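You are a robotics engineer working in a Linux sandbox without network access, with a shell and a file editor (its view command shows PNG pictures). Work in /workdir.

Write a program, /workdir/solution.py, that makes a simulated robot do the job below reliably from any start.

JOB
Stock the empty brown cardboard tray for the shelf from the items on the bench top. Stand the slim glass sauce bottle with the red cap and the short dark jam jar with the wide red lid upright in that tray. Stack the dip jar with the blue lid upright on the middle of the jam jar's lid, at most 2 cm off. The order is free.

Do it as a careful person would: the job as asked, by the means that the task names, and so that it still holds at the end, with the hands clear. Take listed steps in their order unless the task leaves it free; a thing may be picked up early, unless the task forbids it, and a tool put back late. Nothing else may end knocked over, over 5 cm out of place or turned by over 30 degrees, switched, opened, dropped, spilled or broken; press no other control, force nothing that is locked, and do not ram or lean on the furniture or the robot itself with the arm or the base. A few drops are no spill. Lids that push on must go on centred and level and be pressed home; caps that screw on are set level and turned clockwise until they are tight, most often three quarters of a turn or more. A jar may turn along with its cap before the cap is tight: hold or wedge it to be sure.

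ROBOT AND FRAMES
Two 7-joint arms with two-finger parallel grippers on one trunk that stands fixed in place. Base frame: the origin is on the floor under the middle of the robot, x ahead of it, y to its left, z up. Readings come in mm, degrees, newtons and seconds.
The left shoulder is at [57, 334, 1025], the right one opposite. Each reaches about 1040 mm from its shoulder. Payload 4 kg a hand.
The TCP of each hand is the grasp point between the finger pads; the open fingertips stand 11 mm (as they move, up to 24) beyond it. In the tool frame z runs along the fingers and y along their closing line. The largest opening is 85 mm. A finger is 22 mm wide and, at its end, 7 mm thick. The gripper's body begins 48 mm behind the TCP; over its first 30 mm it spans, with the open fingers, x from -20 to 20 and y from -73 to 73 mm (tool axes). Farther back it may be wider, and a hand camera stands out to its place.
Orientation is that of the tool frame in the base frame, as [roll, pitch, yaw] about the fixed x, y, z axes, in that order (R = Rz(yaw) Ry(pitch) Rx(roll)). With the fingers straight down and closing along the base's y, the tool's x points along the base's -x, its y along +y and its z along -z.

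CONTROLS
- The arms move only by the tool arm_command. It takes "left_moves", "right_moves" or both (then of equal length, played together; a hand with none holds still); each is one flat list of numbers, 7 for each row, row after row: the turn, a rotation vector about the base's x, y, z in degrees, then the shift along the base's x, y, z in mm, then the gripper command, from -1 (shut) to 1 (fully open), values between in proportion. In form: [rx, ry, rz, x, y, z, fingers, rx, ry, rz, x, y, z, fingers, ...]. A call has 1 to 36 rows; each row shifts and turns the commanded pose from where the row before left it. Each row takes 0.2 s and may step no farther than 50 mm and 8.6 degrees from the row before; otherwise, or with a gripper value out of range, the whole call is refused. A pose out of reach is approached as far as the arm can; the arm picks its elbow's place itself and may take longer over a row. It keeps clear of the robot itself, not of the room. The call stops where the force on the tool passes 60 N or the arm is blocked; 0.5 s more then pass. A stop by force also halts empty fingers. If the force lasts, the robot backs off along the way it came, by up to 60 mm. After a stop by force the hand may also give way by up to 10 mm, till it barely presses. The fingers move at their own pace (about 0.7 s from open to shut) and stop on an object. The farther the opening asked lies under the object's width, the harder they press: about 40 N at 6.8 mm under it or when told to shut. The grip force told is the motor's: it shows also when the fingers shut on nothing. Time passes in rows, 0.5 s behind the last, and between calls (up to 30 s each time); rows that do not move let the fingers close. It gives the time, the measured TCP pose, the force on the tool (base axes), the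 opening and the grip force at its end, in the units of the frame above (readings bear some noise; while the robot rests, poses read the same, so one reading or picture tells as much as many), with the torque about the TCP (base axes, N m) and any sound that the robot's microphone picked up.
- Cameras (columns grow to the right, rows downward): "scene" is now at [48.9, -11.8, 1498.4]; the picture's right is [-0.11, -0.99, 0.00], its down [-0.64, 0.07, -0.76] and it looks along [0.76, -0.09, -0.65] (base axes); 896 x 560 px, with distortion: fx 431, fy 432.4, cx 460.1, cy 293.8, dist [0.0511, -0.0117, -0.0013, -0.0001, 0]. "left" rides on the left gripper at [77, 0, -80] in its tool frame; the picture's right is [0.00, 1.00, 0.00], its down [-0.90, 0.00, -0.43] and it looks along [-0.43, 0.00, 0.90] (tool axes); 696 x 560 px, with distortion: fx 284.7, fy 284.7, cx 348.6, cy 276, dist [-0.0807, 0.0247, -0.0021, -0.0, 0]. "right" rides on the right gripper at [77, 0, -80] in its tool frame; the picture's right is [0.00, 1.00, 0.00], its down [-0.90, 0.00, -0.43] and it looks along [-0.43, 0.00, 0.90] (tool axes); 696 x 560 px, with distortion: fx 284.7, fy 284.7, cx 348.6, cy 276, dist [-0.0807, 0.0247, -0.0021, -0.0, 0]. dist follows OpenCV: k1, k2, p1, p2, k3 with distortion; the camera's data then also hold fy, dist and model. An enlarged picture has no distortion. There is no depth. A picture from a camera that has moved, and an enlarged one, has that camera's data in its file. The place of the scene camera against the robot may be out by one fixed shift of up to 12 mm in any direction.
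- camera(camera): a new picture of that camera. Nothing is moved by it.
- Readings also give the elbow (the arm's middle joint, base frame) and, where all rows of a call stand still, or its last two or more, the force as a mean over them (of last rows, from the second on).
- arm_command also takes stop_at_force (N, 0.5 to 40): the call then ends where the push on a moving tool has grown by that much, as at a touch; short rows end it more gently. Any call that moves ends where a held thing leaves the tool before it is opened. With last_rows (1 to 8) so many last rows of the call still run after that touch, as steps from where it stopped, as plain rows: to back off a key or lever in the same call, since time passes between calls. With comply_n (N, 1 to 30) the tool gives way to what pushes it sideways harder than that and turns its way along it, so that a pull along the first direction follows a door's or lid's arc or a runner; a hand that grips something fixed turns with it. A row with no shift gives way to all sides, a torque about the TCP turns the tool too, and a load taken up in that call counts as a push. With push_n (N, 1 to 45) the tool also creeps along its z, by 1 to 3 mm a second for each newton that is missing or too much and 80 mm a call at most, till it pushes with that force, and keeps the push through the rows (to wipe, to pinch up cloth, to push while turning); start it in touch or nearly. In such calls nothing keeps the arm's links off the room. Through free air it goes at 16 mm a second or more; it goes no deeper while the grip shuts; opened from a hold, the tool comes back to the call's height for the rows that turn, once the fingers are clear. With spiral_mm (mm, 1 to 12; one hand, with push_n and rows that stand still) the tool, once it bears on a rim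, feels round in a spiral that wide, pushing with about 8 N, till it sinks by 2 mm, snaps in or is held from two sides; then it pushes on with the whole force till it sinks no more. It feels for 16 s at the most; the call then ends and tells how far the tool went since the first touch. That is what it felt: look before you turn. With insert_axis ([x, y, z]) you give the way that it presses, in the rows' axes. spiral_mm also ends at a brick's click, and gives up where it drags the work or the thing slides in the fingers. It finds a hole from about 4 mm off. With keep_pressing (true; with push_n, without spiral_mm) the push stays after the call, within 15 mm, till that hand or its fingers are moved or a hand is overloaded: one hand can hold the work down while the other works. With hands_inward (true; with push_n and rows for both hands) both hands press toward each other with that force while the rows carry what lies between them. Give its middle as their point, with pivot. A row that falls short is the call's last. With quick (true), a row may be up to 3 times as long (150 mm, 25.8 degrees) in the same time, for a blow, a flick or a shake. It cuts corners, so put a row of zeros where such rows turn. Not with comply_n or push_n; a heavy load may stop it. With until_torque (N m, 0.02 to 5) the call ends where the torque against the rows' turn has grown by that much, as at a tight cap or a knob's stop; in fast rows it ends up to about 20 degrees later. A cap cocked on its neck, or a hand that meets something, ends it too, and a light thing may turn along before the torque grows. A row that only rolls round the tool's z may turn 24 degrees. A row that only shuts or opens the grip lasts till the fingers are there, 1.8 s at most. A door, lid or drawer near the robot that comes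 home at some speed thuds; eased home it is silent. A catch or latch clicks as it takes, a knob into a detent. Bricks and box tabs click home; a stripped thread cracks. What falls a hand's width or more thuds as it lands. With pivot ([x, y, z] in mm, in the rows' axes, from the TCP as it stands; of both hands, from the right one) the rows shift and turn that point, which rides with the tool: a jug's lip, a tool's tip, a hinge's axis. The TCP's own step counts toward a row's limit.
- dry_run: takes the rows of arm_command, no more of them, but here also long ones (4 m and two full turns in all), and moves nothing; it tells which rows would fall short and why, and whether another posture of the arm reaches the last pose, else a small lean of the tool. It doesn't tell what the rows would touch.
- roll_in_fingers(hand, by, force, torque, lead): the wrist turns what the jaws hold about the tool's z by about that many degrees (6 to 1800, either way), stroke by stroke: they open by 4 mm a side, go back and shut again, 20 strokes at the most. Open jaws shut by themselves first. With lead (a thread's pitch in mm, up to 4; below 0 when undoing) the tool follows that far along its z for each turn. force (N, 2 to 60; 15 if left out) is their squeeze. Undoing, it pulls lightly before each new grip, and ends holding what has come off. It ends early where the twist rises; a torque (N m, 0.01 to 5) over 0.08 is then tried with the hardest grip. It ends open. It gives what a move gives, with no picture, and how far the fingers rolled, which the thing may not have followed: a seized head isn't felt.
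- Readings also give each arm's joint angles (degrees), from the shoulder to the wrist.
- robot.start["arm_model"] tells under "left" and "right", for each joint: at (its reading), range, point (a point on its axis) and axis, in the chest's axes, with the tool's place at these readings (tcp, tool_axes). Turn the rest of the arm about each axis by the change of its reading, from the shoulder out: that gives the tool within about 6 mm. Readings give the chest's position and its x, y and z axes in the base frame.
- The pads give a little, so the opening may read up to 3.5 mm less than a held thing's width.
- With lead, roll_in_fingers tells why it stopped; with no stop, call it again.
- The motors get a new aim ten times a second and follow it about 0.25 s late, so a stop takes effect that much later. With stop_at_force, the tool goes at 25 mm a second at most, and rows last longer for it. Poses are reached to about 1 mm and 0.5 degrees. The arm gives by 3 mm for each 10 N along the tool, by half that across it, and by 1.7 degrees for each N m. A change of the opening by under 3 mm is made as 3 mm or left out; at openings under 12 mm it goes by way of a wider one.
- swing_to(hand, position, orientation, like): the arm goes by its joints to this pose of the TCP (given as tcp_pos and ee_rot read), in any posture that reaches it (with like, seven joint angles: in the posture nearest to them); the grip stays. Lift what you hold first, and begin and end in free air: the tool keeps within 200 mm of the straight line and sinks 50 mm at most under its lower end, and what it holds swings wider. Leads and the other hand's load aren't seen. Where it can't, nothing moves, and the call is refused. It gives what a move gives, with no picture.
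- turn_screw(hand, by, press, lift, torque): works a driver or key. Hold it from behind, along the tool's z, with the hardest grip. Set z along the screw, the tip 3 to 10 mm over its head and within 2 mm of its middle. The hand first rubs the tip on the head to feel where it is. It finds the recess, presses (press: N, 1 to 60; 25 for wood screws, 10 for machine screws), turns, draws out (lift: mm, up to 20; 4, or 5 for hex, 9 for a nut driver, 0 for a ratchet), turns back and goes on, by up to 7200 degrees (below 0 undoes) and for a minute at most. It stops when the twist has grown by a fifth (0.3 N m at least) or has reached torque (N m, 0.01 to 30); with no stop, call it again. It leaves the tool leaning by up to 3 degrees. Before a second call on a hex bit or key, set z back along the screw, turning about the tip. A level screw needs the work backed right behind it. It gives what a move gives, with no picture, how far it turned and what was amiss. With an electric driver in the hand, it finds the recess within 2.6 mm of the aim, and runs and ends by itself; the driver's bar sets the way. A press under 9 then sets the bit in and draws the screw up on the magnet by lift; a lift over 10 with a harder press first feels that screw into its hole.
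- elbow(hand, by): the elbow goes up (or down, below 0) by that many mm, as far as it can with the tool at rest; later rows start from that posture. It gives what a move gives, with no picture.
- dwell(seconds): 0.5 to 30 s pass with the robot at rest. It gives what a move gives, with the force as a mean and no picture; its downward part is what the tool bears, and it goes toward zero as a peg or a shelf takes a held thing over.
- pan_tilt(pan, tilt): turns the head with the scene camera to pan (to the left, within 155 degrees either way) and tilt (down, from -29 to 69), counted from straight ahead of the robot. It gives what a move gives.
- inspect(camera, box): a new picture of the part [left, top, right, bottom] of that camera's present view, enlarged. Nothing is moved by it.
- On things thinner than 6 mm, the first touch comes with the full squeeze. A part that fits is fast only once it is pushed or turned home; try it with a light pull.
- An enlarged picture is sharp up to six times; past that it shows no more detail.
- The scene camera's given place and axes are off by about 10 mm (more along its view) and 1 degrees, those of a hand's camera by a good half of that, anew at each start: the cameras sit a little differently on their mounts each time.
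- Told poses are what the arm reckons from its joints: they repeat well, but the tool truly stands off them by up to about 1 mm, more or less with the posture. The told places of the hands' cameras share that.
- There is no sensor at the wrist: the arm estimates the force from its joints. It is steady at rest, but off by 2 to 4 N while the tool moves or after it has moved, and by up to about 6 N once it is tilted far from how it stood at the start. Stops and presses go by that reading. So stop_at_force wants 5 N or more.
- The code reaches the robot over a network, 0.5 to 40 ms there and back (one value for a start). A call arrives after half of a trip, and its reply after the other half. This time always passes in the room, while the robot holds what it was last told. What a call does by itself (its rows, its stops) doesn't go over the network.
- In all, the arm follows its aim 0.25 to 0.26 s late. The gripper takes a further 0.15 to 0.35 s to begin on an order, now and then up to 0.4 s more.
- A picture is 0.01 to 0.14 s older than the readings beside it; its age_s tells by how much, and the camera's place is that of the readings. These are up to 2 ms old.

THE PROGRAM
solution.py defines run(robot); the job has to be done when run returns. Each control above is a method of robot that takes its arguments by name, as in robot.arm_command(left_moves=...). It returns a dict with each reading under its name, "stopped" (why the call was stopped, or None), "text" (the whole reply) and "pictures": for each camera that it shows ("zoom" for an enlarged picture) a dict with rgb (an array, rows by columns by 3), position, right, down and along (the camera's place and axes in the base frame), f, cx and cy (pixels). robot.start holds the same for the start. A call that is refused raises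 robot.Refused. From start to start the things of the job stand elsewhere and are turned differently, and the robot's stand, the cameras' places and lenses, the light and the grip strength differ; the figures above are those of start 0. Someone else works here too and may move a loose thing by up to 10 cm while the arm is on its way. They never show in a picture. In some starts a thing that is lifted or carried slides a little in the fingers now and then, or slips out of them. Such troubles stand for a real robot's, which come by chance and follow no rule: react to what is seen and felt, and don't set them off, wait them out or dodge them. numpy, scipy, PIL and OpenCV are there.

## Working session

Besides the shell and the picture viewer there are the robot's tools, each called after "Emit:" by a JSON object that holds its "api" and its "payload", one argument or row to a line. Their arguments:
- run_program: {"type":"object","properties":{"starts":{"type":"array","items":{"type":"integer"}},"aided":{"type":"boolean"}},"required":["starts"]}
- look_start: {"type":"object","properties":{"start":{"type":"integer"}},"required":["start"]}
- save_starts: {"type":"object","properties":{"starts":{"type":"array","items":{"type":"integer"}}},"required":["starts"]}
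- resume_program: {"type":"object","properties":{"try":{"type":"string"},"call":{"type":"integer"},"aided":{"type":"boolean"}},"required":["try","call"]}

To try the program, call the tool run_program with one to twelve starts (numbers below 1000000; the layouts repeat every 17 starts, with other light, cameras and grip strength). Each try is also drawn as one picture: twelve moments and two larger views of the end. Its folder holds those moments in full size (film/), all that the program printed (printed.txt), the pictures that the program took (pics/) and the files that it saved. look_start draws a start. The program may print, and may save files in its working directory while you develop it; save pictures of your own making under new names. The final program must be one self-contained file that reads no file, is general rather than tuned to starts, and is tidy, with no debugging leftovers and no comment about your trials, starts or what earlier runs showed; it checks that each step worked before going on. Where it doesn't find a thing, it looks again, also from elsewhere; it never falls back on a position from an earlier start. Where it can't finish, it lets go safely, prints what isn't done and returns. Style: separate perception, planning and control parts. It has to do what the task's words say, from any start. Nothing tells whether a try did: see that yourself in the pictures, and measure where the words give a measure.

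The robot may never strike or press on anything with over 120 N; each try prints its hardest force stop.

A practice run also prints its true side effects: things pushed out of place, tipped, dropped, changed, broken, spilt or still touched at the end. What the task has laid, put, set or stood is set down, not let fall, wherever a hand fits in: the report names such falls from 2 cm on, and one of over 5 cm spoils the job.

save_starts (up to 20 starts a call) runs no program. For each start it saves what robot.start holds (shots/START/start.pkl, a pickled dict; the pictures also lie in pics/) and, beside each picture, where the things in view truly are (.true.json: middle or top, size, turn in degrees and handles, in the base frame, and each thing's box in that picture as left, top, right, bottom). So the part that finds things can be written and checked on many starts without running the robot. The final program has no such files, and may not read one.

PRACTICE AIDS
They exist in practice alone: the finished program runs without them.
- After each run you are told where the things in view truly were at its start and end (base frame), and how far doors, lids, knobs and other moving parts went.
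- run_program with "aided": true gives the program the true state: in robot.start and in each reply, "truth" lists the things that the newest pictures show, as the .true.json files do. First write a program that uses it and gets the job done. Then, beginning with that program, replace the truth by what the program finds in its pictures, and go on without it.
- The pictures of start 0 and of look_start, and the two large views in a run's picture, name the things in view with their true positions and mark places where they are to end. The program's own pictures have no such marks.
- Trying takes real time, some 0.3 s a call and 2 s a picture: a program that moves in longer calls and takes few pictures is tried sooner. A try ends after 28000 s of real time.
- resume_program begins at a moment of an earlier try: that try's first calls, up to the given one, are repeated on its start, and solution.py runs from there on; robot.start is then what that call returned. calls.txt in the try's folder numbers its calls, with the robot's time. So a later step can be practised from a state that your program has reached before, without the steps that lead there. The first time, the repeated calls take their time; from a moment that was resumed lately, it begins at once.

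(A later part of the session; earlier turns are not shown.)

Emit:
{"api": "run_program", "payload": {
  "starts": [164,165,166,167,168,169,170,171,172,173],
  "aided": true
}}

```text
start 164: the program ran to its end; ended at 208 s after 197 calls; force stops 0; side effects: none; picture: runs/023_start164/film.png
truly, at the start (base frame, mm): red chilli sauce bottle middle [839.0, -276.0, 857.0], turned 146.0 degrees; delivery tray top [613.0, 40.0, 764.0], turned 93.0 degrees; small jam jar middle [713.0, 253.0, 809.0], turned 11.0 degrees; mint dip jar middle [648.0, -350.0, 810.0], turned 14.0 degrees; small jam lid middle [713.0, 253.0, 855.0], turned 11.0 degrees; cardboard delivery tray middle [613.0, 40.0, 782.0], turned 93.0 degrees; red chilli sauce cap middle [839.0, -276.0, 948.0], turned 146.0 degrees
truly, at the end (base frame, mm): red chilli sauce bottle middle [659.0, -50.0, 861.0], turned 168.0 degrees; delivery tray top [614.0, 40.0, 764.0], turned 93.0 degrees; small jam jar middle [601.0, 86.0, 813.0], turned 50.0 degrees; mint dip jar middle [600.0, 87.0, 915.0], turned 54.0 degrees; small jam lid middle [601.0, 86.0, 859.0], turned 50.0 degrees; mint dip lid middle [600.0, 87.0, 960.0], turned 54.0 degrees; red chilli sauce cap middle [659.0, -50.0, 952.0], turned 168.0 degrees; microfibre cloth middle [829.0, -399.0, 773.0], its own corners [[839.0, -330.0, 763.0], [908.0, -427.0, 774.0], [835.0, -513.0, 778.0], [715.0, -352.0, 763.0]], 56% lying open
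truly, parts that move: relish carton front flap turns from 0 (shut) to 150 (open) degrees: -0 at the start, -0 to -0 on the way, -0 at the end; spray bottle trigger turns from 0 (shut) to 20 (open) degrees: -0 at the start, -0 to -0 on the way, -0 at the end; relish carton back flap turns from 0 (shut) to 150 (open) degrees: -0 at the start, -0 to -0 on the way, -0 at the end; relish carton right flap turns from 0 (shut) to 150 (open) degrees: -0 at the start, -0 to -0 on the way, -0 at the end; clear key slides from 0 (shut) to 3 (open) mm: -0 at the start, -0 to -0 on the way, -0 at the end; print key slides from 0 (shut) to 3 (open) mm: -0 at the start, -0 to -0 on the way, -0 at the end; power switch slides from 0 (shut) to 10 (open) mm: 10 at the start, 10 to 10 on the way, 10 at the end; check scale tare button slides from 0 (shut) to 2 (open) mm: -0 at the start, -0 to -0 on the way, -0 at the end
Looking again: the left arm stopped short: the held thing left the tool.
Done: the bottle and the jam jar stand in the tray, and the dip jar stands on the jam jar, 2 mm off its middle.

start 165: the program ran to its end; ended at 174 s after 164 calls; force stops 0; side effects: none; picture: runs/023_start165/film.png
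truly, at the start (base frame, mm): red chilli sauce bottle middle [666.0, -315.0, 857.0], turned 79.0 degrees; delivery tray top [588.0, 39.0, 764.0], turned 96.0 degrees; small jam jar middle [565.0, 269.0, 809.0], turned 66.0 degrees; mint dip jar middle [599.0, -407.0, 810.0], turned 18.0 degrees; small jam lid middle [565.0, 269.0, 855.0], turned 66.0 degrees; cardboard delivery tray middle [588.0, 39.0, 782.0], turned 96.0 degrees; mint dip lid middle [599.0, -407.0, 854.0], turned 18.0 degrees
truly, at the end (base frame, mm): red chilli sauce bottle middle [642.0, -50.0, 861.0], turned 105.0 degrees; delivery tray top [587.0, 35.0, 764.0], turned 96.0 degrees; small jam jar middle [585.0, 89.0, 813.0], turned -39.0 degrees; mint dip jar middle [584.0, 90.0, 915.0], turned 64.0 degrees; small jam lid middle [585.0, 89.0, 859.0], turned -39.0 degrees; mint dip lid middle [584.0, 90.0, 960.0], turned 64.0 degrees; red chilli sauce cap middle [642.0, -50.0, 952.0], turned 105.0 degrees
truly, parts that move: spray bottle trigger turns from 0 (shut) to 20 (open) degrees: -0 at the start, -0 to -0 on the way, -0 at the end; relish carton front flap turns from 0 (shut) to 150 (open) degrees: -0 at the start, -0 to -0 on the way, -0 at the end; left stock cupboard door turns from 0 (shut) to 108 (open) degrees: 0 at the start, 0 to 0 on the way, 0 at the end; power switch slides from 0 (shut) to 10 (open) mm: 10 at the start, 10 to 10 on the way, 10 at the end; clear key slides from 0 (shut) to 3 (open) mm: -0 at the start, -0 to -0 on the way, -0 at the end; print key slides from 0 (shut) to 3 (open) mm: -0 at the start, -0 to -0 on the way, -0 at the end; label printer hood turns from 0 (shut) to 100 (open) degrees: -0 at the start, -0 to -0 on the way, -0 at the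 end; top drawer slides from 0 (shut) to 645 (open) mm: 0 at the start, 0 to 0 on the way, 0 at the end
Looking again: the left arm stopped short: the held thing left the tool.
Done: the bottle and the jam jar stand in the tray, and the dip jar stands on the jam jar, 1 mm off its middle.

start 166: the program ran to its end; ended at 219 s after 193 calls; force stops 0; side effects: jam s was dropped, not set down; small jam jar was let fall 6 cm into its place; picture: runs/023_start166/film.png
truly, at the start (base frame, mm): red chilli sauce bottle middle [722.0, -327.0, 857.0], turned 37.0 degrees; delivery tray top [642.0, 21.0, 764.0], turned -90.0 degrees; small jam jar middle [615.0, 276.0, 809.0], turned -82.0 degrees; mint dip jar middle [599.0, -462.0, 810.0], turned 94.0 degrees; small jam lid middle [615.0, 276.0, 855.0], turned -82.0 degrees; red chilli sauce cap middle [722.0, -327.0, 948.0], turned 37.0 degrees; mint dip lid middle [599.0, -462.0, 854.0], turned 94.0 degrees
truly, at the end (base frame, mm): red chilli sauce bottle middle [695.0, -67.0, 861.0], turned 59.0 degrees; delivery tray top [644.0, 21.0, 764.0], turned -90.0 degrees; small jam jar middle [621.0, 64.0, 813.0], turned 54.0 degrees; mint dip jar middle [621.0, 64.0, 915.0], turned 142.0 degrees; small jam lid middle [621.0, 64.0, 859.0], turned 54.0 degrees; mint dip lid middle [621.0, 64.0, 960.0], turned 142.0 degrees; red chilli sauce cap middle [695.0, -67.0, 952.0], turned 59.0 degrees
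truly, parts that move: spray bottle trigger turns from 0 (shut) to 20 (open) degrees: -0 at the start, -0 to -0 on the way, -0 at the end; relish carton front flap turns from 0 (shut) to 150 (open) degrees: -0 at the start, -0 to -0 on the way, -0 at the end; relish carton right flap turns from 0 (shut) to 150 (open) degrees: -0 at the start, -0 to -0 on the way, -0 at the end; clear key slides from 0 (shut) to 3 (open) mm: -0 at the start, -0 to -0 on the way, -0 at the end; power switch slides from 0 (shut) to 10 (open) mm: 10 at the start, 10 to 10 on the way, 10 at the end; left stock cupboard door turns from 0 (shut) to 108 (open) degrees: 0 at the start, 0 to 0 on the way, 0 at the end; check scale tare button slides from 0 (shut) to 2 (open) mm: -0 at the start, -0 to -0 on the way, -0 at the end; right stock cupboard door turns from 0 (shut) to 108 (open) degrees: 0 at the start, 0 to 0 on the way, 0 at the end
Looking again: the left arm stopped short: the held thing left the tool.
Done: the bottle and the jam jar stand in the tray, and the dip jar stands on the jam jar, 0 mm off its middle.

start 167: the program ran to its end; ended at 160 s after 162 calls; force stops 0; side effects: none; picture: runs/023_start167/film.png
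truly, at the start (base frame, mm): red chilli sauce bottle middle [652.0, -211.0, 857.0], turned -134.0 degrees; delivery tray top [639.0, 84.0, 764.0], turned 80.0 degrees; small jam jar middle [728.0, 419.0, 809.0], turned -128.0 degrees; mint dip jar middle [633.0, -359.0, 810.0], turned -85.0 degrees; small jam lid middle [728.0, 419.0, 855.0], turned -128.0 degrees; cardboard delivery tray middle [639.0, 84.0, 782.0], turned 80.0 degrees; mint dip lid middle [633.0, -359.0, 854.0], turned -85.0 degrees
truly, at the end (base frame, mm): red chilli sauce bottle middle [672.0, -12.0, 861.0], turned -119.0 degrees; delivery tray top [639.0, 84.0, 764.0], turned 80.0 degrees; small jam jar middle [641.0, 135.0, 813.0], turned -154.0 degrees; mint dip jar middle [640.0, 136.0, 915.0], turned -53.0 degrees; small jam lid middle [641.0, 135.0, 859.0], turned -154.0 degrees; mint dip lid middle [640.0, 136.0, 960.0], turned -53.0 degrees
truly, parts that move: clear key slides from 0 (shut) to 3 (open) mm: -0 at the start, -0 to -0 on the way, -0 at the end; power switch slides from 0 (shut) to 10 (open) mm: 10 at the start, 10 to 10 on the way, 10 at the end; print key slides from 0 (shut) to 3 (open) mm: -0 at the start, -0 to -0 on the way, -0 at the end; left stock cupboard door turns from 0 (shut) to 108 (open) degrees: 0 at the start, 0 to 0 on the way, 0 at the end; right stock cupboard door turns from 0 (shut) to 108 (open) degrees: 0 at the start, 0 to 0 on the way, 0 at the end
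Looking again: the right arm stopped short: the held thing left the tool.
Done: the bottle and the jam jar stand in the tray, and the dip jar stands on the jam jar, 2 mm off its middle.

start 168: the program ran to its end; ended at 160 s after 164 calls; force stops 0; side effects: none; picture: runs/023_start168/film.png
truly, at the start (base frame, mm): red chilli sauce bottle middle [680.0, -491.0, 857.0], turned -145.0 degrees; delivery tray top [686.0, 31.0, 764.0], turned -92.0 degrees; small jam jar middle [729.0, 343.0, 809.0], turned -165.0 degrees; mint dip jar middle [582.0, -418.0, 810.0], turned 118.0 degrees; small jam lid middle [729.0, 343.0, 855.0], turned -165.0 degrees; red chilli sauce cap middle [680.0, -491.0, 948.0], turned -145.0 degrees; mint dip lid middle [582.0, -418.0, 854.0], turned 118.0 degrees
truly, at the end (base frame, mm): red chilli sauce bottle middle [732.0, -70.0, 861.0], turned -109.0 degrees; delivery tray top [686.0, 31.0, 764.0], turned -92.0 degrees; small jam jar middle [674.0, 67.0, 813.0], turned 163.0 degrees; mint dip jar middle [673.0, 70.0, 915.0], turned 163.0 degrees; small jam lid middle [674.0, 67.0, 859.0], turned 163.0 degrees; mint dip lid middle [673.0, 70.0, 960.0], turned 163.0 degrees; red chilli sauce cap middle [732.0, -70.0, 952.0], turned -109.0 degrees
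truly, parts that move: spray bottle trigger turns from 0 (shut) to 20 (open) degrees: -0 at the start, -0 to -0 on the way, -0 at the end; relish carton front flap turns from 0 (shut) to 150 (open) degrees: -0 at the start, -0 to -0 on the way, -0 at the end; clear key slides from 0 (shut) to 3 (open) mm: -0 at the start, -0 to -0 on the way, -0 at the end; power switch slides from 0 (shut) to 10 (open) mm: 10 at the start, 10 to 10 on the way, 10 at the end; print key slides from 0 (shut) to 3 (open) mm: -0 at the start, -0 to -0 on the way, -0 at the end; top drawer slides from 0 (shut) to 645 (open) mm: 0 at the start, 0 to 0 on the way, 0 at the end; left stock cupboard door turns from 0 (shut) to 108 (open) degrees: 0 at the start, 0 to 0 on the way, 0 at the end; right stock cupboard door turns from 0 (shut) to 108 (open) degrees: 0 at the start, 0 to 0 on the way, 0 at the end
Looking again: the left arm stopped short: stopped in row 2 (left hand): the held thing left the tool; the commanded pose is now the measured one.
Done: the bottle and the jam jar stand in the tray, and the dip jar stands on the jam jar, 3 mm off its middle.

start 169: the program ran to its end; ended at 147 s after 154 calls; force stops 0; side effects: none; picture: runs/023_start169/film.png
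truly, at the start (base frame, mm): red chilli sauce bottle middle [622.0, -189.0, 857.0], turned -55.0 degrees; delivery tray top [650.0, 50.0, 764.0], turned -90.0 degrees; small jam jar middle [570.0, 287.0, 809.0], turned -32.0 degrees; mint dip jar middle [564.0, -301.0, 810.0], turned -45.0 degrees; small jam lid middle [570.0, 287.0, 855.0], turned -32.0 degrees; red chilli sauce cap middle [622.0, -189.0, 948.0], turned -55.0 degrees; mint dip lid middle [564.0, -301.0, 854.0], turned -45.0 degrees; cardboard delivery tray middle [650.0, 50.0, 782.0], turned -90.0 degrees
truly, at the end (base frame, mm): red chilli sauce bottle middle [695.0, -39.0, 861.0], turned -44.0 degrees; delivery tray top [650.0, 50.0, 764.0], turned -90.0 degrees; small jam jar middle [625.0, 91.0, 813.0], turned -48.0 degrees; mint dip jar middle [624.0, 92.0, 915.0], turned -11.0 degrees; small jam lid middle [625.0, 91.0, 859.0], turned -48.0 degrees; mint dip lid middle [624.0, 92.0, 960.0], turned -11.0 degrees; red chilli sauce cap middle [695.0, -39.0, 952.0], turned -44.0 degrees; microfibre cloth middle [829.0, -399.0, 773.0], its own corners [[839.0, -330.0, 763.0], [908.0, -427.0, 774.0], [835.0, -513.0, 778.0], [715.0, -352.0, 763.0]], 56% lying open
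truly, parts that move: relish carton front flap turns from 0 (shut) to 150 (open) degrees: -0 at the start, -0 to -0 on the way, -0 at the end; left stock cupboard door turns from 0 (shut) to 108 (open) degrees: 0 at the start, 0 to 0 on the way, 0 at the end; right stock cupboard door turns from 0 (shut) to 108 (open) degrees: 0 at the start, 0 to 0 on the way, 0 at the end
Looking again: the left arm stopped short: the held thing left the tool.
Done: the bottle and the jam jar stand in the tray, and the dip jar stands on the jam jar, 2 mm off its middle.

start 170: the program ran to its end; ended at 203 s after 196 calls; force stops 0; side effects: none; picture: runs/023_start170/film.png
truly, at the start (base frame, mm): red chilli sauce bottle middle [553.0, -138.0, 857.0], turned 137.0 degrees; delivery tray top [602.0, 68.0, 764.0], turned -85.0 degrees; small jam jar middle [654.0, 337.0, 809.0], turned 147.0 degrees; mint dip jar middle [713.0, -261.0, 810.0], turned 117.0 degrees; small jam lid middle [654.0, 337.0, 855.0], turned 147.0 degrees; red chilli sauce cap middle [553.0, -138.0, 948.0], turned 137.0 degrees; mint dip lid middle [713.0, -261.0, 854.0], turned 117.0 degrees; cardboard delivery tray middle [602.0, 68.0, 782.0], turned -85.0 degrees
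truly, at the end (base frame, mm): red chilli sauce bottle middle [658.0, -17.0, 861.0], turned 143.0 degrees; delivery tray top [604.0, 68.0, 764.0], turned -85.0 degrees; small jam jar middle [588.0, 106.0, 813.0], turned 119.0 degrees; mint dip jar middle [589.0, 108.0, 915.0], turned 150.0 degrees; small jam lid middle [589.0, 106.0, 859.0], turned 119.0 degrees; mint dip lid middle [589.0, 108.0, 960.0], turned 150.0 degrees
truly, parts that move: relish carton front flap turns from 0 (shut) to 150 (open) degrees: -0 at the start, -0 to -0 on the way, -0 at the end; clear key slides from 0 (shut) to 3 (open) mm: -0 at the start, -0 to -0 on the way, -0 at the end; power switch slides from 0 (shut) to 10 (open) mm: 10 at the start, 10 to 10 on the way, 10 at the end; print key slides from 0 (shut) to 3 (open) mm: -0 at the start, -0 to -0 on the way, -0 at the end; left stock cupboard door turns from 0 (shut) to 108 (open) degrees: 0 at the start, 0 to 0 on the way, 0 at the end; spray bottle trigger turns from 0 (shut) to 20 (open) degrees: -0 at the start, -0 to -0 on the way, -0 at the end; right stock cupboard door turns from 0 (shut) to 108 (open) degrees: 0 at the start, 0 to 0 on the way, 0 at the end
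Looking again: the left arm stopped short: the held thing left the tool.
Done: the bottle and the jam jar stand in the tray, and the dip jar stands on the jam jar, 1 mm off its middle.

start 171: the program ran to its end; ended at 158 s after 158 calls; force stops 0; side effects: none; picture: runs/023_start171/film.png
truly, at the start (base frame, mm): red chilli sauce bottle middle [769.0, -216.0, 857.0], turned -73.0 degrees; delivery tray top [709.0, 64.0, 764.0], turned -89.0 degrees; small jam jar middle [683.0, 387.0, 809.0], turned -162.0 degrees; mint dip jar middle [629.0, -320.0, 810.0], turned 105.0 degrees; small jam lid middle [683.0, 387.0, 855.0], turned -162.0 degrees; mint dip lid middle [629.0, -320.0, 854.0], turned 105.0 degrees
truly, at the end (base frame, mm): red chilli sauce bottle middle [755.0, -24.0, 861.0], turned -58.0 degrees; delivery tray top [709.0, 64.0, 764.0], turned -89.0 degrees; small jam jar middle [689.0, 110.0, 813.0], turned 175.0 degrees; mint dip jar middle [689.0, 112.0, 915.0], turned 139.0 degrees; small jam lid middle [689.0, 110.0, 859.0], turned 175.0 degrees; mint dip lid middle [689.0, 112.0, 960.0], turned 139.0 degrees
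truly, parts that move: relish carton front flap turns from 0 (shut) to 150 (open) degrees: -0 at the start, -0 to -0 on the way, -0 at the end; spray bottle trigger turns from 0 (shut) to 20 (open) degrees: -0 at the start, -0 to -0 on the way, -0 at the end; relish carton right flap turns from 0 (shut) to 150 (open) degrees: -0 at the start, -0 to -0 on the way, -0 at the end; power switch slides from 0 (shut) to 10 (open) mm: 10 at the start, 10 to 10 on the way, 10 at the end; clear key slides from 0 (shut) to 3 (open) mm: -0 at the start, -0 to -0 on the way, -0 at the end; print key slides from 0 (shut) to 3 (open) mm: -0 at the start, -0 to -0 on the way, -0 at the end; left stock cupboard door turns from 0 (shut) to 108 (open) degrees: 0 at the start, 0 to 0 on the way, 0 at the end; right stock cupboard door turns from 0 (shut) to 108 (open) degrees: 0 at the start, 0 to 0 on the way, 0 at the end
Looking again: the left arm stopped short: the held thing left the tool.
Done: the bottle and the jam jar stand in the tray, and the dip jar stands on the jam jar, 2 mm off its middle.

start 172: the program ran to its end; ended at 154 s after 158 calls; force stops 0; side effects: none; picture: runs/023_start172/film.png
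truly, at the start (base frame, mm): red chilli sauce bottle middle [706.0, -438.0, 857.0], turned 64.0 degrees; delivery tray top [659.0, 111.0, 764.0], turned 0.0 degrees; small jam jar middle [705.0, 325.0, 809.0], turned -15.0 degrees; mint dip jar middle [590.0, -270.0, 810.0], turned -33.0 degrees; small jam lid middle [705.0, 325.0, 855.0], turned -15.0 degrees; mint dip lid middle [590.0, -270.0, 854.0], turned -33.0 degrees; cardboard delivery tray middle [659.0, 111.0, 782.0], turned 0.0 degrees
truly, at the end (base frame, mm): red chilli sauce bottle middle [750.0, 62.0, 861.0], turned 103.0 degrees; delivery tray top [659.0, 111.0, 764.0], turned 0.0 degrees; small jam jar middle [633.0, 150.0, 813.0], turned -32.0 degrees; mint dip jar middle [633.0, 151.0, 915.0], turned -25.0 degrees; small jam lid middle [633.0, 150.0, 859.0], turned -32.0 degrees; mint dip lid middle [633.0, 151.0, 960.0], turned -25.0 degrees
truly, parts that move: spray bottle trigger turns from 0 (shut) to 20 (open) degrees: -0 at the start, -0 to -0 on the way, -0 at the end; relish carton front flap turns from 0 (shut) to 150 (open) degrees: -0 at the start, -0 to -0 on the way, -0 at the end; clear key slides from 0 (shut) to 3 (open) mm: -0 at the start, -0 to -0 on the way, -0 at the end; power switch slides from 0 (shut) to 10 (open) mm: 10 at the start, 10 to 10 on the way, 10 at the end; print key slides from 0 (shut) to 3 (open) mm: -0 at the start, -0 to -0 on the way, -0 at the end; left stock cupboard door turns from 0 (shut) to 108 (open) degrees: 0 at the start, 0 to 0 on the way, 0 at the end; right stock cupboard door turns from 0 (shut) to 108 (open) degrees: 0 at the start, 0 to 0 on the way, 0 at the end
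Looking again: the right arm stopped short: the held thing left the tool.
Done: the bottle and the jam jar stand in the tray, and the dip jar stands on the jam jar, 0 mm off its middle.

start 173: the program ran to its end; ended at 152 s after 154 calls; force stops 0; side effects: none; picture: runs/023_start173/film.png
truly, at the start (base frame, mm): red chilli sauce bottle middle [644.0, -180.0, 857.0], turned -133.0 degrees; delivery tray top [617.0, 86.0, 764.0], turned -81.0 degrees; small jam jar middle [682.0, 328.0, 809.0], turned 75.0 degrees; mint dip jar middle [659.0, -284.0, 810.0], turned -96.0 degrees; small jam lid middle [682.0, 328.0, 855.0], turned 75.0 degrees; cardboard delivery tray middle [617.0, 86.0, 782.0], turned -81.0 degrees
truly, at the end (base frame, mm): red chilli sauce bottle middle [675.0, 4.0, 861.0], turned -119.0 degrees; delivery tray top [617.0, 86.0, 764.0], turned -81.0 degrees; small jam jar middle [593.0, 128.0, 813.0], turned 54.0 degrees; mint dip jar middle [593.0, 129.0, 915.0], turned -60.0 degrees; small jam lid middle [593.0, 128.0, 859.0], turned 54.0 degrees; mint dip lid middle [593.0, 129.0, 960.0], turned -60.0 degrees
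truly, parts that move: relish carton front flap turns from 0 (shut) to 150 (open) degrees: -0 at the start, -0 to -0 on the way, -0 at the end; clear key slides from 0 (shut) to 3 (open) mm: -0 at the start, -0 to -0 on the way, -0 at the end; print key slides from 0 (shut) to 3 (open) mm: -0 at the start, -0 to -0 on the way, -0 at the end; power switch slides from 0 (shut) to 10 (open) mm: 10 at the start, 10 to 10 on the way, 10 at the end; left stock cupboard door turns from 0 (shut) to 108 (open) degrees: 0 at the start, 0 to 0 on the way, 0 at the end; spray bottle trigger turns from 0 (shut) to 20 (open) degrees: -0 at the start, -0 to -0 on the way, -0 at the end; right stock cupboard door turns from 0 (shut) to 108 (open) degrees: 0 at the start, 0 to 0 on the way, 0 at the end
Looking again: the left arm stopped short: the held thing left the tool.
Done: the bottle and the jam jar stand in the tray, and the dip jar stands on the jam jar, 1 mm off its middle.
```

```bash
cd /workdir/runs; for r in 014_start128 014_start129 014_start131 018_start153 019_start162 023_start166 - 016_start145 019_start158 019_start160 019_start163 023_start169 023_start171 023_start173; do echo "== $r"; [ -d $r ] && awk '/FAULT/{f=1} f&&/FAULT|run.deliver|take.set_fingers|set_down.set_fingers/{print}' $r/log.txt | awk '/FAULT/{print;n=1;next} n==1||/set_fingers/{print;n=0}' | head -7 | sed -E 's/ F-?[0-9.]+//; s/ T\[.*//' | cut -c1-150; done
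```

```text
== 014_start128
FAULT jam jar 206
  78.7 run.deliver                  l [676, 49, 928] w79.4 g0   B[745, -84, 861] D[611, -457, 810] J[671, -21, 799]/90
 105.8 take.set_fingers             l [676, -42, 807] w69.5 g43   B[745, -84, 861] D[611, -457, 810] J[675, -19, 799]/90
 119.8 set_down.set_fingers         l [665, 48, 836] w84.7 g0   B[745, -84, 861] D[611, -457, 810] J[671, 43, 813]
 139.8 take.set_fingers             r [612, -458, 834] w62.3 g44   B[745, -84, 861] D[611, -458, 810] J[671, 43, 813]
 153.3 set_down.set_fingers         r [671, 44, 939] w85.1 g0   B[745, -83, 861] D[670, 44, 915] J[671, 43, 813]
== 014_start129
FAULT jam jar 202
  88.4 run.deliver                  l [722, 92, 925] w81.6 g0  ['heard: thud'] B[803, -36, 861] D[749, -327, 810] J[732, 133, 813]
 109.3 take.set_fingers             l [731, 132, 834] w70.7 g22   B[803, -36, 861] D[749, -327, 810] J[732, 132, 813]
FAULT jam jar 34
 111.0 run.deliver                  l [731, 132, 898] w81.6 g0   B[803, -36, 861] D[749, -327, 810] J[733, 130, 813]
 132.1 take.set_fingers             l [731, 130, 834] w70.7 g22   B[803, -36, 861] D[749, -327, 810] J[733, 130, 813]
 142.0 set_down.set_fingers         l [721, 92, 834] w85.1 g0   B[803, -36, 861] D[749, -327, 810] J[722, 91, 813]
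== 014_start131
FAULT jam jar 158
  83.5 run.deliver                  l [580, 116, 922] w79.7 g0   B[645, -42, 861] D[599, -407, 810] J[612, 71, 799]/90
 113.2 take.set_fingers             r [610, 52, 803] w69.4 g24   B[645, -42, 861] D[599, -407, 810] J[611, 71, 798]/90
 128.0 set_down.set_fingers         r [580, 90, 838] w85.1 g0   B[645, -42, 861] D[599, -407, 810] J[583, 93, 813]
 146.4 take.set_fingers             r [597, -408, 833] w63.7 g24   B[640, -43, 861] D[599, -408, 810] J[575, 90, 813]
 159.9 set_down.set_fingers         r [573, 89, 938] w85.1 g0   B[640, -43, 861] D[575, 89, 915] J[575, 90, 813]
== 018_start153
FAULT sauce bottle 208
  34.3 run.deliver                  r [655, -17, 1009] w38.9 g0   B[639, -33, 861]/1 D[713, -261, 810] J[654, 337, 809]
  53.6 take.set_fingers             r [639, -32, 951] w28.9 g22   B[638, -33, 861] D[713, -261, 810] J[654, 337, 809]
  63.5 set_down.set_fingers         r [656, -19, 951] w85.3 g0   B[656, -21, 861] D[713, -261, 810] J[654, 337, 809]
  90.3 take.set_fingers             l [653, 336, 831] w70.7 g22   B[656, -21, 861] D[713, -261, 810] J[654, 336, 809]
 102.2 set_down.set_fingers         l [584, 112, 837] w85.3 g0   B[656, -21, 861] D[713, -261, 810] J[582, 114, 813]
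 120.0 take.set_fingers             r [714, -262, 832] w63.2 g22   B[656, -21, 861] D[713, -262, 810] J[582, 114, 813]
== 019_start162
FAULT jam jar 208
  77.5 run.deliver                  l [677, 39, 901] w79.6 g0   B[747, -92, 861] D[611, -457, 810] J[690, 73, 813]
  98.0 take.set_fingers             l [689, 75, 835] w68.4 g44   B[747, -92, 861] D[611, -457, 810] J[690, 75, 813]
 107.6 set_down.set_fingers         l [677, 40, 839] w85.3 g0   B[747, -92, 861] D[611, -457, 810] J[678, 40, 813]
 125.8 take.set_fingers             r [609, -457, 833] w62.4 g43   B[747, -92, 861] D[611, -457, 810] J[678, 40, 813]
 139.4 set_down.set_fingers         r [678, 41, 938] w85.3 g0   B[747, -92, 861] D[679, 42, 915] J[678, 40, 813]
== 023_start166
FAULT jam jar 196
  79.9 run.deliver                  l [617, 87, 905] w79.2 g0   B[695, -67, 861] D[599, -462, 810] J[677, 50, 800]/92
 108.4 take.set_fingers             r [631, 32, 800] w70.6 g37   B[695, -67, 861] D[599, -462, 810] J[646, 19, 799]/90
 128.0 set_down.set_fingers         r [595, -202, 796] w85.3 g0   B[695, -67, 861] D[599, -462, 810] J[599, -222, 795]/90
 158.8 take.set_fingers             r [598, -242, 796] w69.5 g38   B[695, -67, 861] D[599, -462, 810] J[600, -222, 795]/90
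 177.0 set_down.set_fingers         r [619, 65, 834] w85.0 g0   B[695, -67, 861] D[599, -462, 810] J[621, 64, 813]
 197.2 take.set_fingers             r [599, -461, 832] w62.3 g38   B[695, -67, 861] D[599, -461, 810] J[621, 64, 813]
== -
== 016_start145
FAULT sauce bottle 335
  36.9 run.deliver                  r [746, -94, 1008] w38.3 g0   B[727, -92, 861]/1 D[611, -457, 810] J[738, 212, 809]
  55.9 take.set_fingers             r [727, -91, 951] w28.4 g40   B[728, -91, 861] D[611, -457, 810] J[738, 212, 809]
  65.7 set_down.set_fingers         r [747, -93, 951] w85.1 g0   B[747, -94, 861] D[611, -457, 810] J[738, 212, 809]
  93.1 take.set_fingers             l [737, 213, 830] w69.3 g40   B[747, -94, 861] D[611, -457, 810] J[738, 213, 809]
 104.2 set_down.set_fingers         l [683, 43, 834] w85.1 g0   B[747, -94, 861] D[611, -457, 810] J[684, 42, 813]
 122.5 take.set_fingers             r [611, -456, 833] w62.4 g40   B[747, -94, 861] D[611, -456, 810] J[684, 42, 813]
== 019_start158
FAULT jam jar 145
  80.7 run.deliver                  l [667, 228, 866] w80.4 g0   B[677, -104, 861] D[635, -371, 810] J[671, 234, 809]
 100.3 take.set_fingers             l [669, 228, 831] w69.7 g35   B[677, -104, 861] D[635, -371, 810] J[670, 228, 809]
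 111.2 set_down.set_fingers         l [599, 21, 834] w84.8 g0   B[677, -104, 861] D[635, -371, 810] J[600, 21, 813]
 129.3 take.set_fingers             r [635, -370, 833] w63.6 g35   B[677, -104, 861] D[635, -370, 810] J[600, 21, 813]
 141.6 set_down.set_fingers         r [600, 22, 938] w85.1 g0   B[677, -104, 861] D[599, 22, 915] J[600, 21, 813]
== 019_start160
FAULT jam jar 182
  77.8 run.deliver                  l [742, 66, 901] w81.2 g0   B[799, -92, 861] D[758, -460, 810] J[783, 54, 799]/90
 103.1 take.set_fingers             l [777, 33, 804] w68.4 g28   B[799, -92, 861] D[758, -460, 810] J[781, 54, 799]/90
 118.5 set_down.set_fingers         l [738, 61, 834] w85.2 g0   B[799, -92, 861] D[758, -460, 810] J[745, 58, 813]
 138.1 take.set_fingers             r [758, -460, 833] w62.8 g28   B[799, -92, 861] D[758, -460, 810] J[745, 58, 813]
 151.9 set_down.set_fingers         r [744, 59, 939] w85.2 g0   B[799, -92, 861] D[744, 60, 915] J[745, 58, 813]
== 019_start163
FAULT jam jar 156
  85.2 run.deliver                  l [737, 127, 902] w81.2 g0   B[792, -33, 861] D[749, -327, 810] J[736, 97, 799]/90
 110.9 take.set_fingers             l [735, 76, 806] w70.8 g42   B[792, -33, 861] D[749, -327, 810] J[737, 97, 799]/90
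 124.3 set_down.set_fingers         l [728, 106, 834] w85.1 g0   B[792, -33, 861] D[749, -327, 810] J[735, 104, 813]
 143.1 take.set_fingers             r [751, -328, 833] w63.3 g42   B[792, -33, 861] D[749, -327, 810] J[735, 104, 813]
 156.5 set_down.set_fingers         r [734, 105, 938] w85.1 g0   B[792, -33, 861] D[733, 104, 915] J[735, 104, 813]
== 023_start169
FAULT jam jar 98
  76.0 run.deliver                  l [592, 199, 906] w81.2 g0   B[695, -39, 861] D[564, -301, 810] J[582, 236, 809]
  96.7 take.set_fingers             l [581, 236, 831] w70.4 g35   B[695, -39, 861] D[564, -301, 810] J[582, 236, 809]
 108.0 set_down.set_fingers         l [624, 91, 835] w85.3 g0   B[695, -39, 861] D[564, -301, 810] J[625, 91, 813]
 127.0 take.set_fingers             r [564, -303, 832] w62.9 g36   B[695, -39, 861] D[564, -302, 810] J[625, 91, 813]
 140.5 set_down.set_fingers         r [625, 92, 938] w85.3 g0   B[695, -39, 861] D[624, 92, 915] J[625, 91, 813]
== 023_start171
FAULT jam jar 111
  87.0 run.deliver                  l [685, 272, 897] w79.7 g0   B[755, -24, 861] D[629, -320, 810] J[687, 296, 809]
 106.5 take.set_fingers             l [686, 295, 831] w68.4 g36   B[755, -24, 861] D[629, -320, 810] J[688, 295, 809]
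 117.7 set_down.set_fingers         l [688, 110, 835] w85.2 g0   B[755, -24, 861] D[629, -320, 810] J[689, 110, 813]
 137.9 take.set_fingers             r [628, -320, 832] w62.4 g36   B[755, -24, 861] D[629, -321, 810] J[689, 110, 813]
 151.2 set_down.set_fingers         r [688, 111, 938] w85.2 g0   B[755, -24, 861] D[689, 112, 915] J[689, 110, 813]
== 023_start173
FAULT jam jar 188
  82.5 run.deliver                  l [602, 151, 904] w79.2 g0   B[675, 4, 861] D[659, -284, 810] J[623, 190, 813]
 102.2 take.set_fingers             l [622, 190, 834] w68.4 g43   B[675, 4, 861] D[659, -284, 810] J[623, 190, 813]
 111.9 set_down.set_fingers         l [592, 128, 834] w85.1 g0   B[675, 4, 861] D[659, -284, 810] J[593, 128, 813]
 131.5 take.set_fingers             r [660, -284, 831] w64.8 g42   B[675, 4, 861] D[659, -284, 810] J[593, 128, 813]
 145.1 set_down.set_fingers         r [593, 130, 937] w85.1 g0   B[675, 4, 861] D[593, 129, 915] J[593, 128, 813]
```

```bash
cd /workdir/dev && ./build.sh clean && wc -l ../solution.py && (python -m pyflakes ../solution.py 2>&1 | head) ; awk 'length>120' ../solution.py | head; grep -n -i -E "truth|debug|dbg|open\(|pickle|trial|start [0-9]|TODO" ../solution.py | head -20; cat build.sh
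```

```text
1428 clean.py
1428 ../solution.py
python3.13: No module named pyflakes
312:        def misses(trial):
313:            corners = shape(trial)
314:            return np.concatenate([outline.misses(corners) for outline in outlines] + [(trial - start) / spread])
#!/bin/bash
cd /workdir/dev; cat p1.py p2.py p3.py p4.py p5.py > clean.py
if [ "$1" = clean ]; then cp clean.py ../solution.py; else cat clean.py dbg.py $1 > ../solution.py; fi
python3 -c "import runpy; runpy.run_path('/workdir/solution.py')" && wc -l clean.py
```

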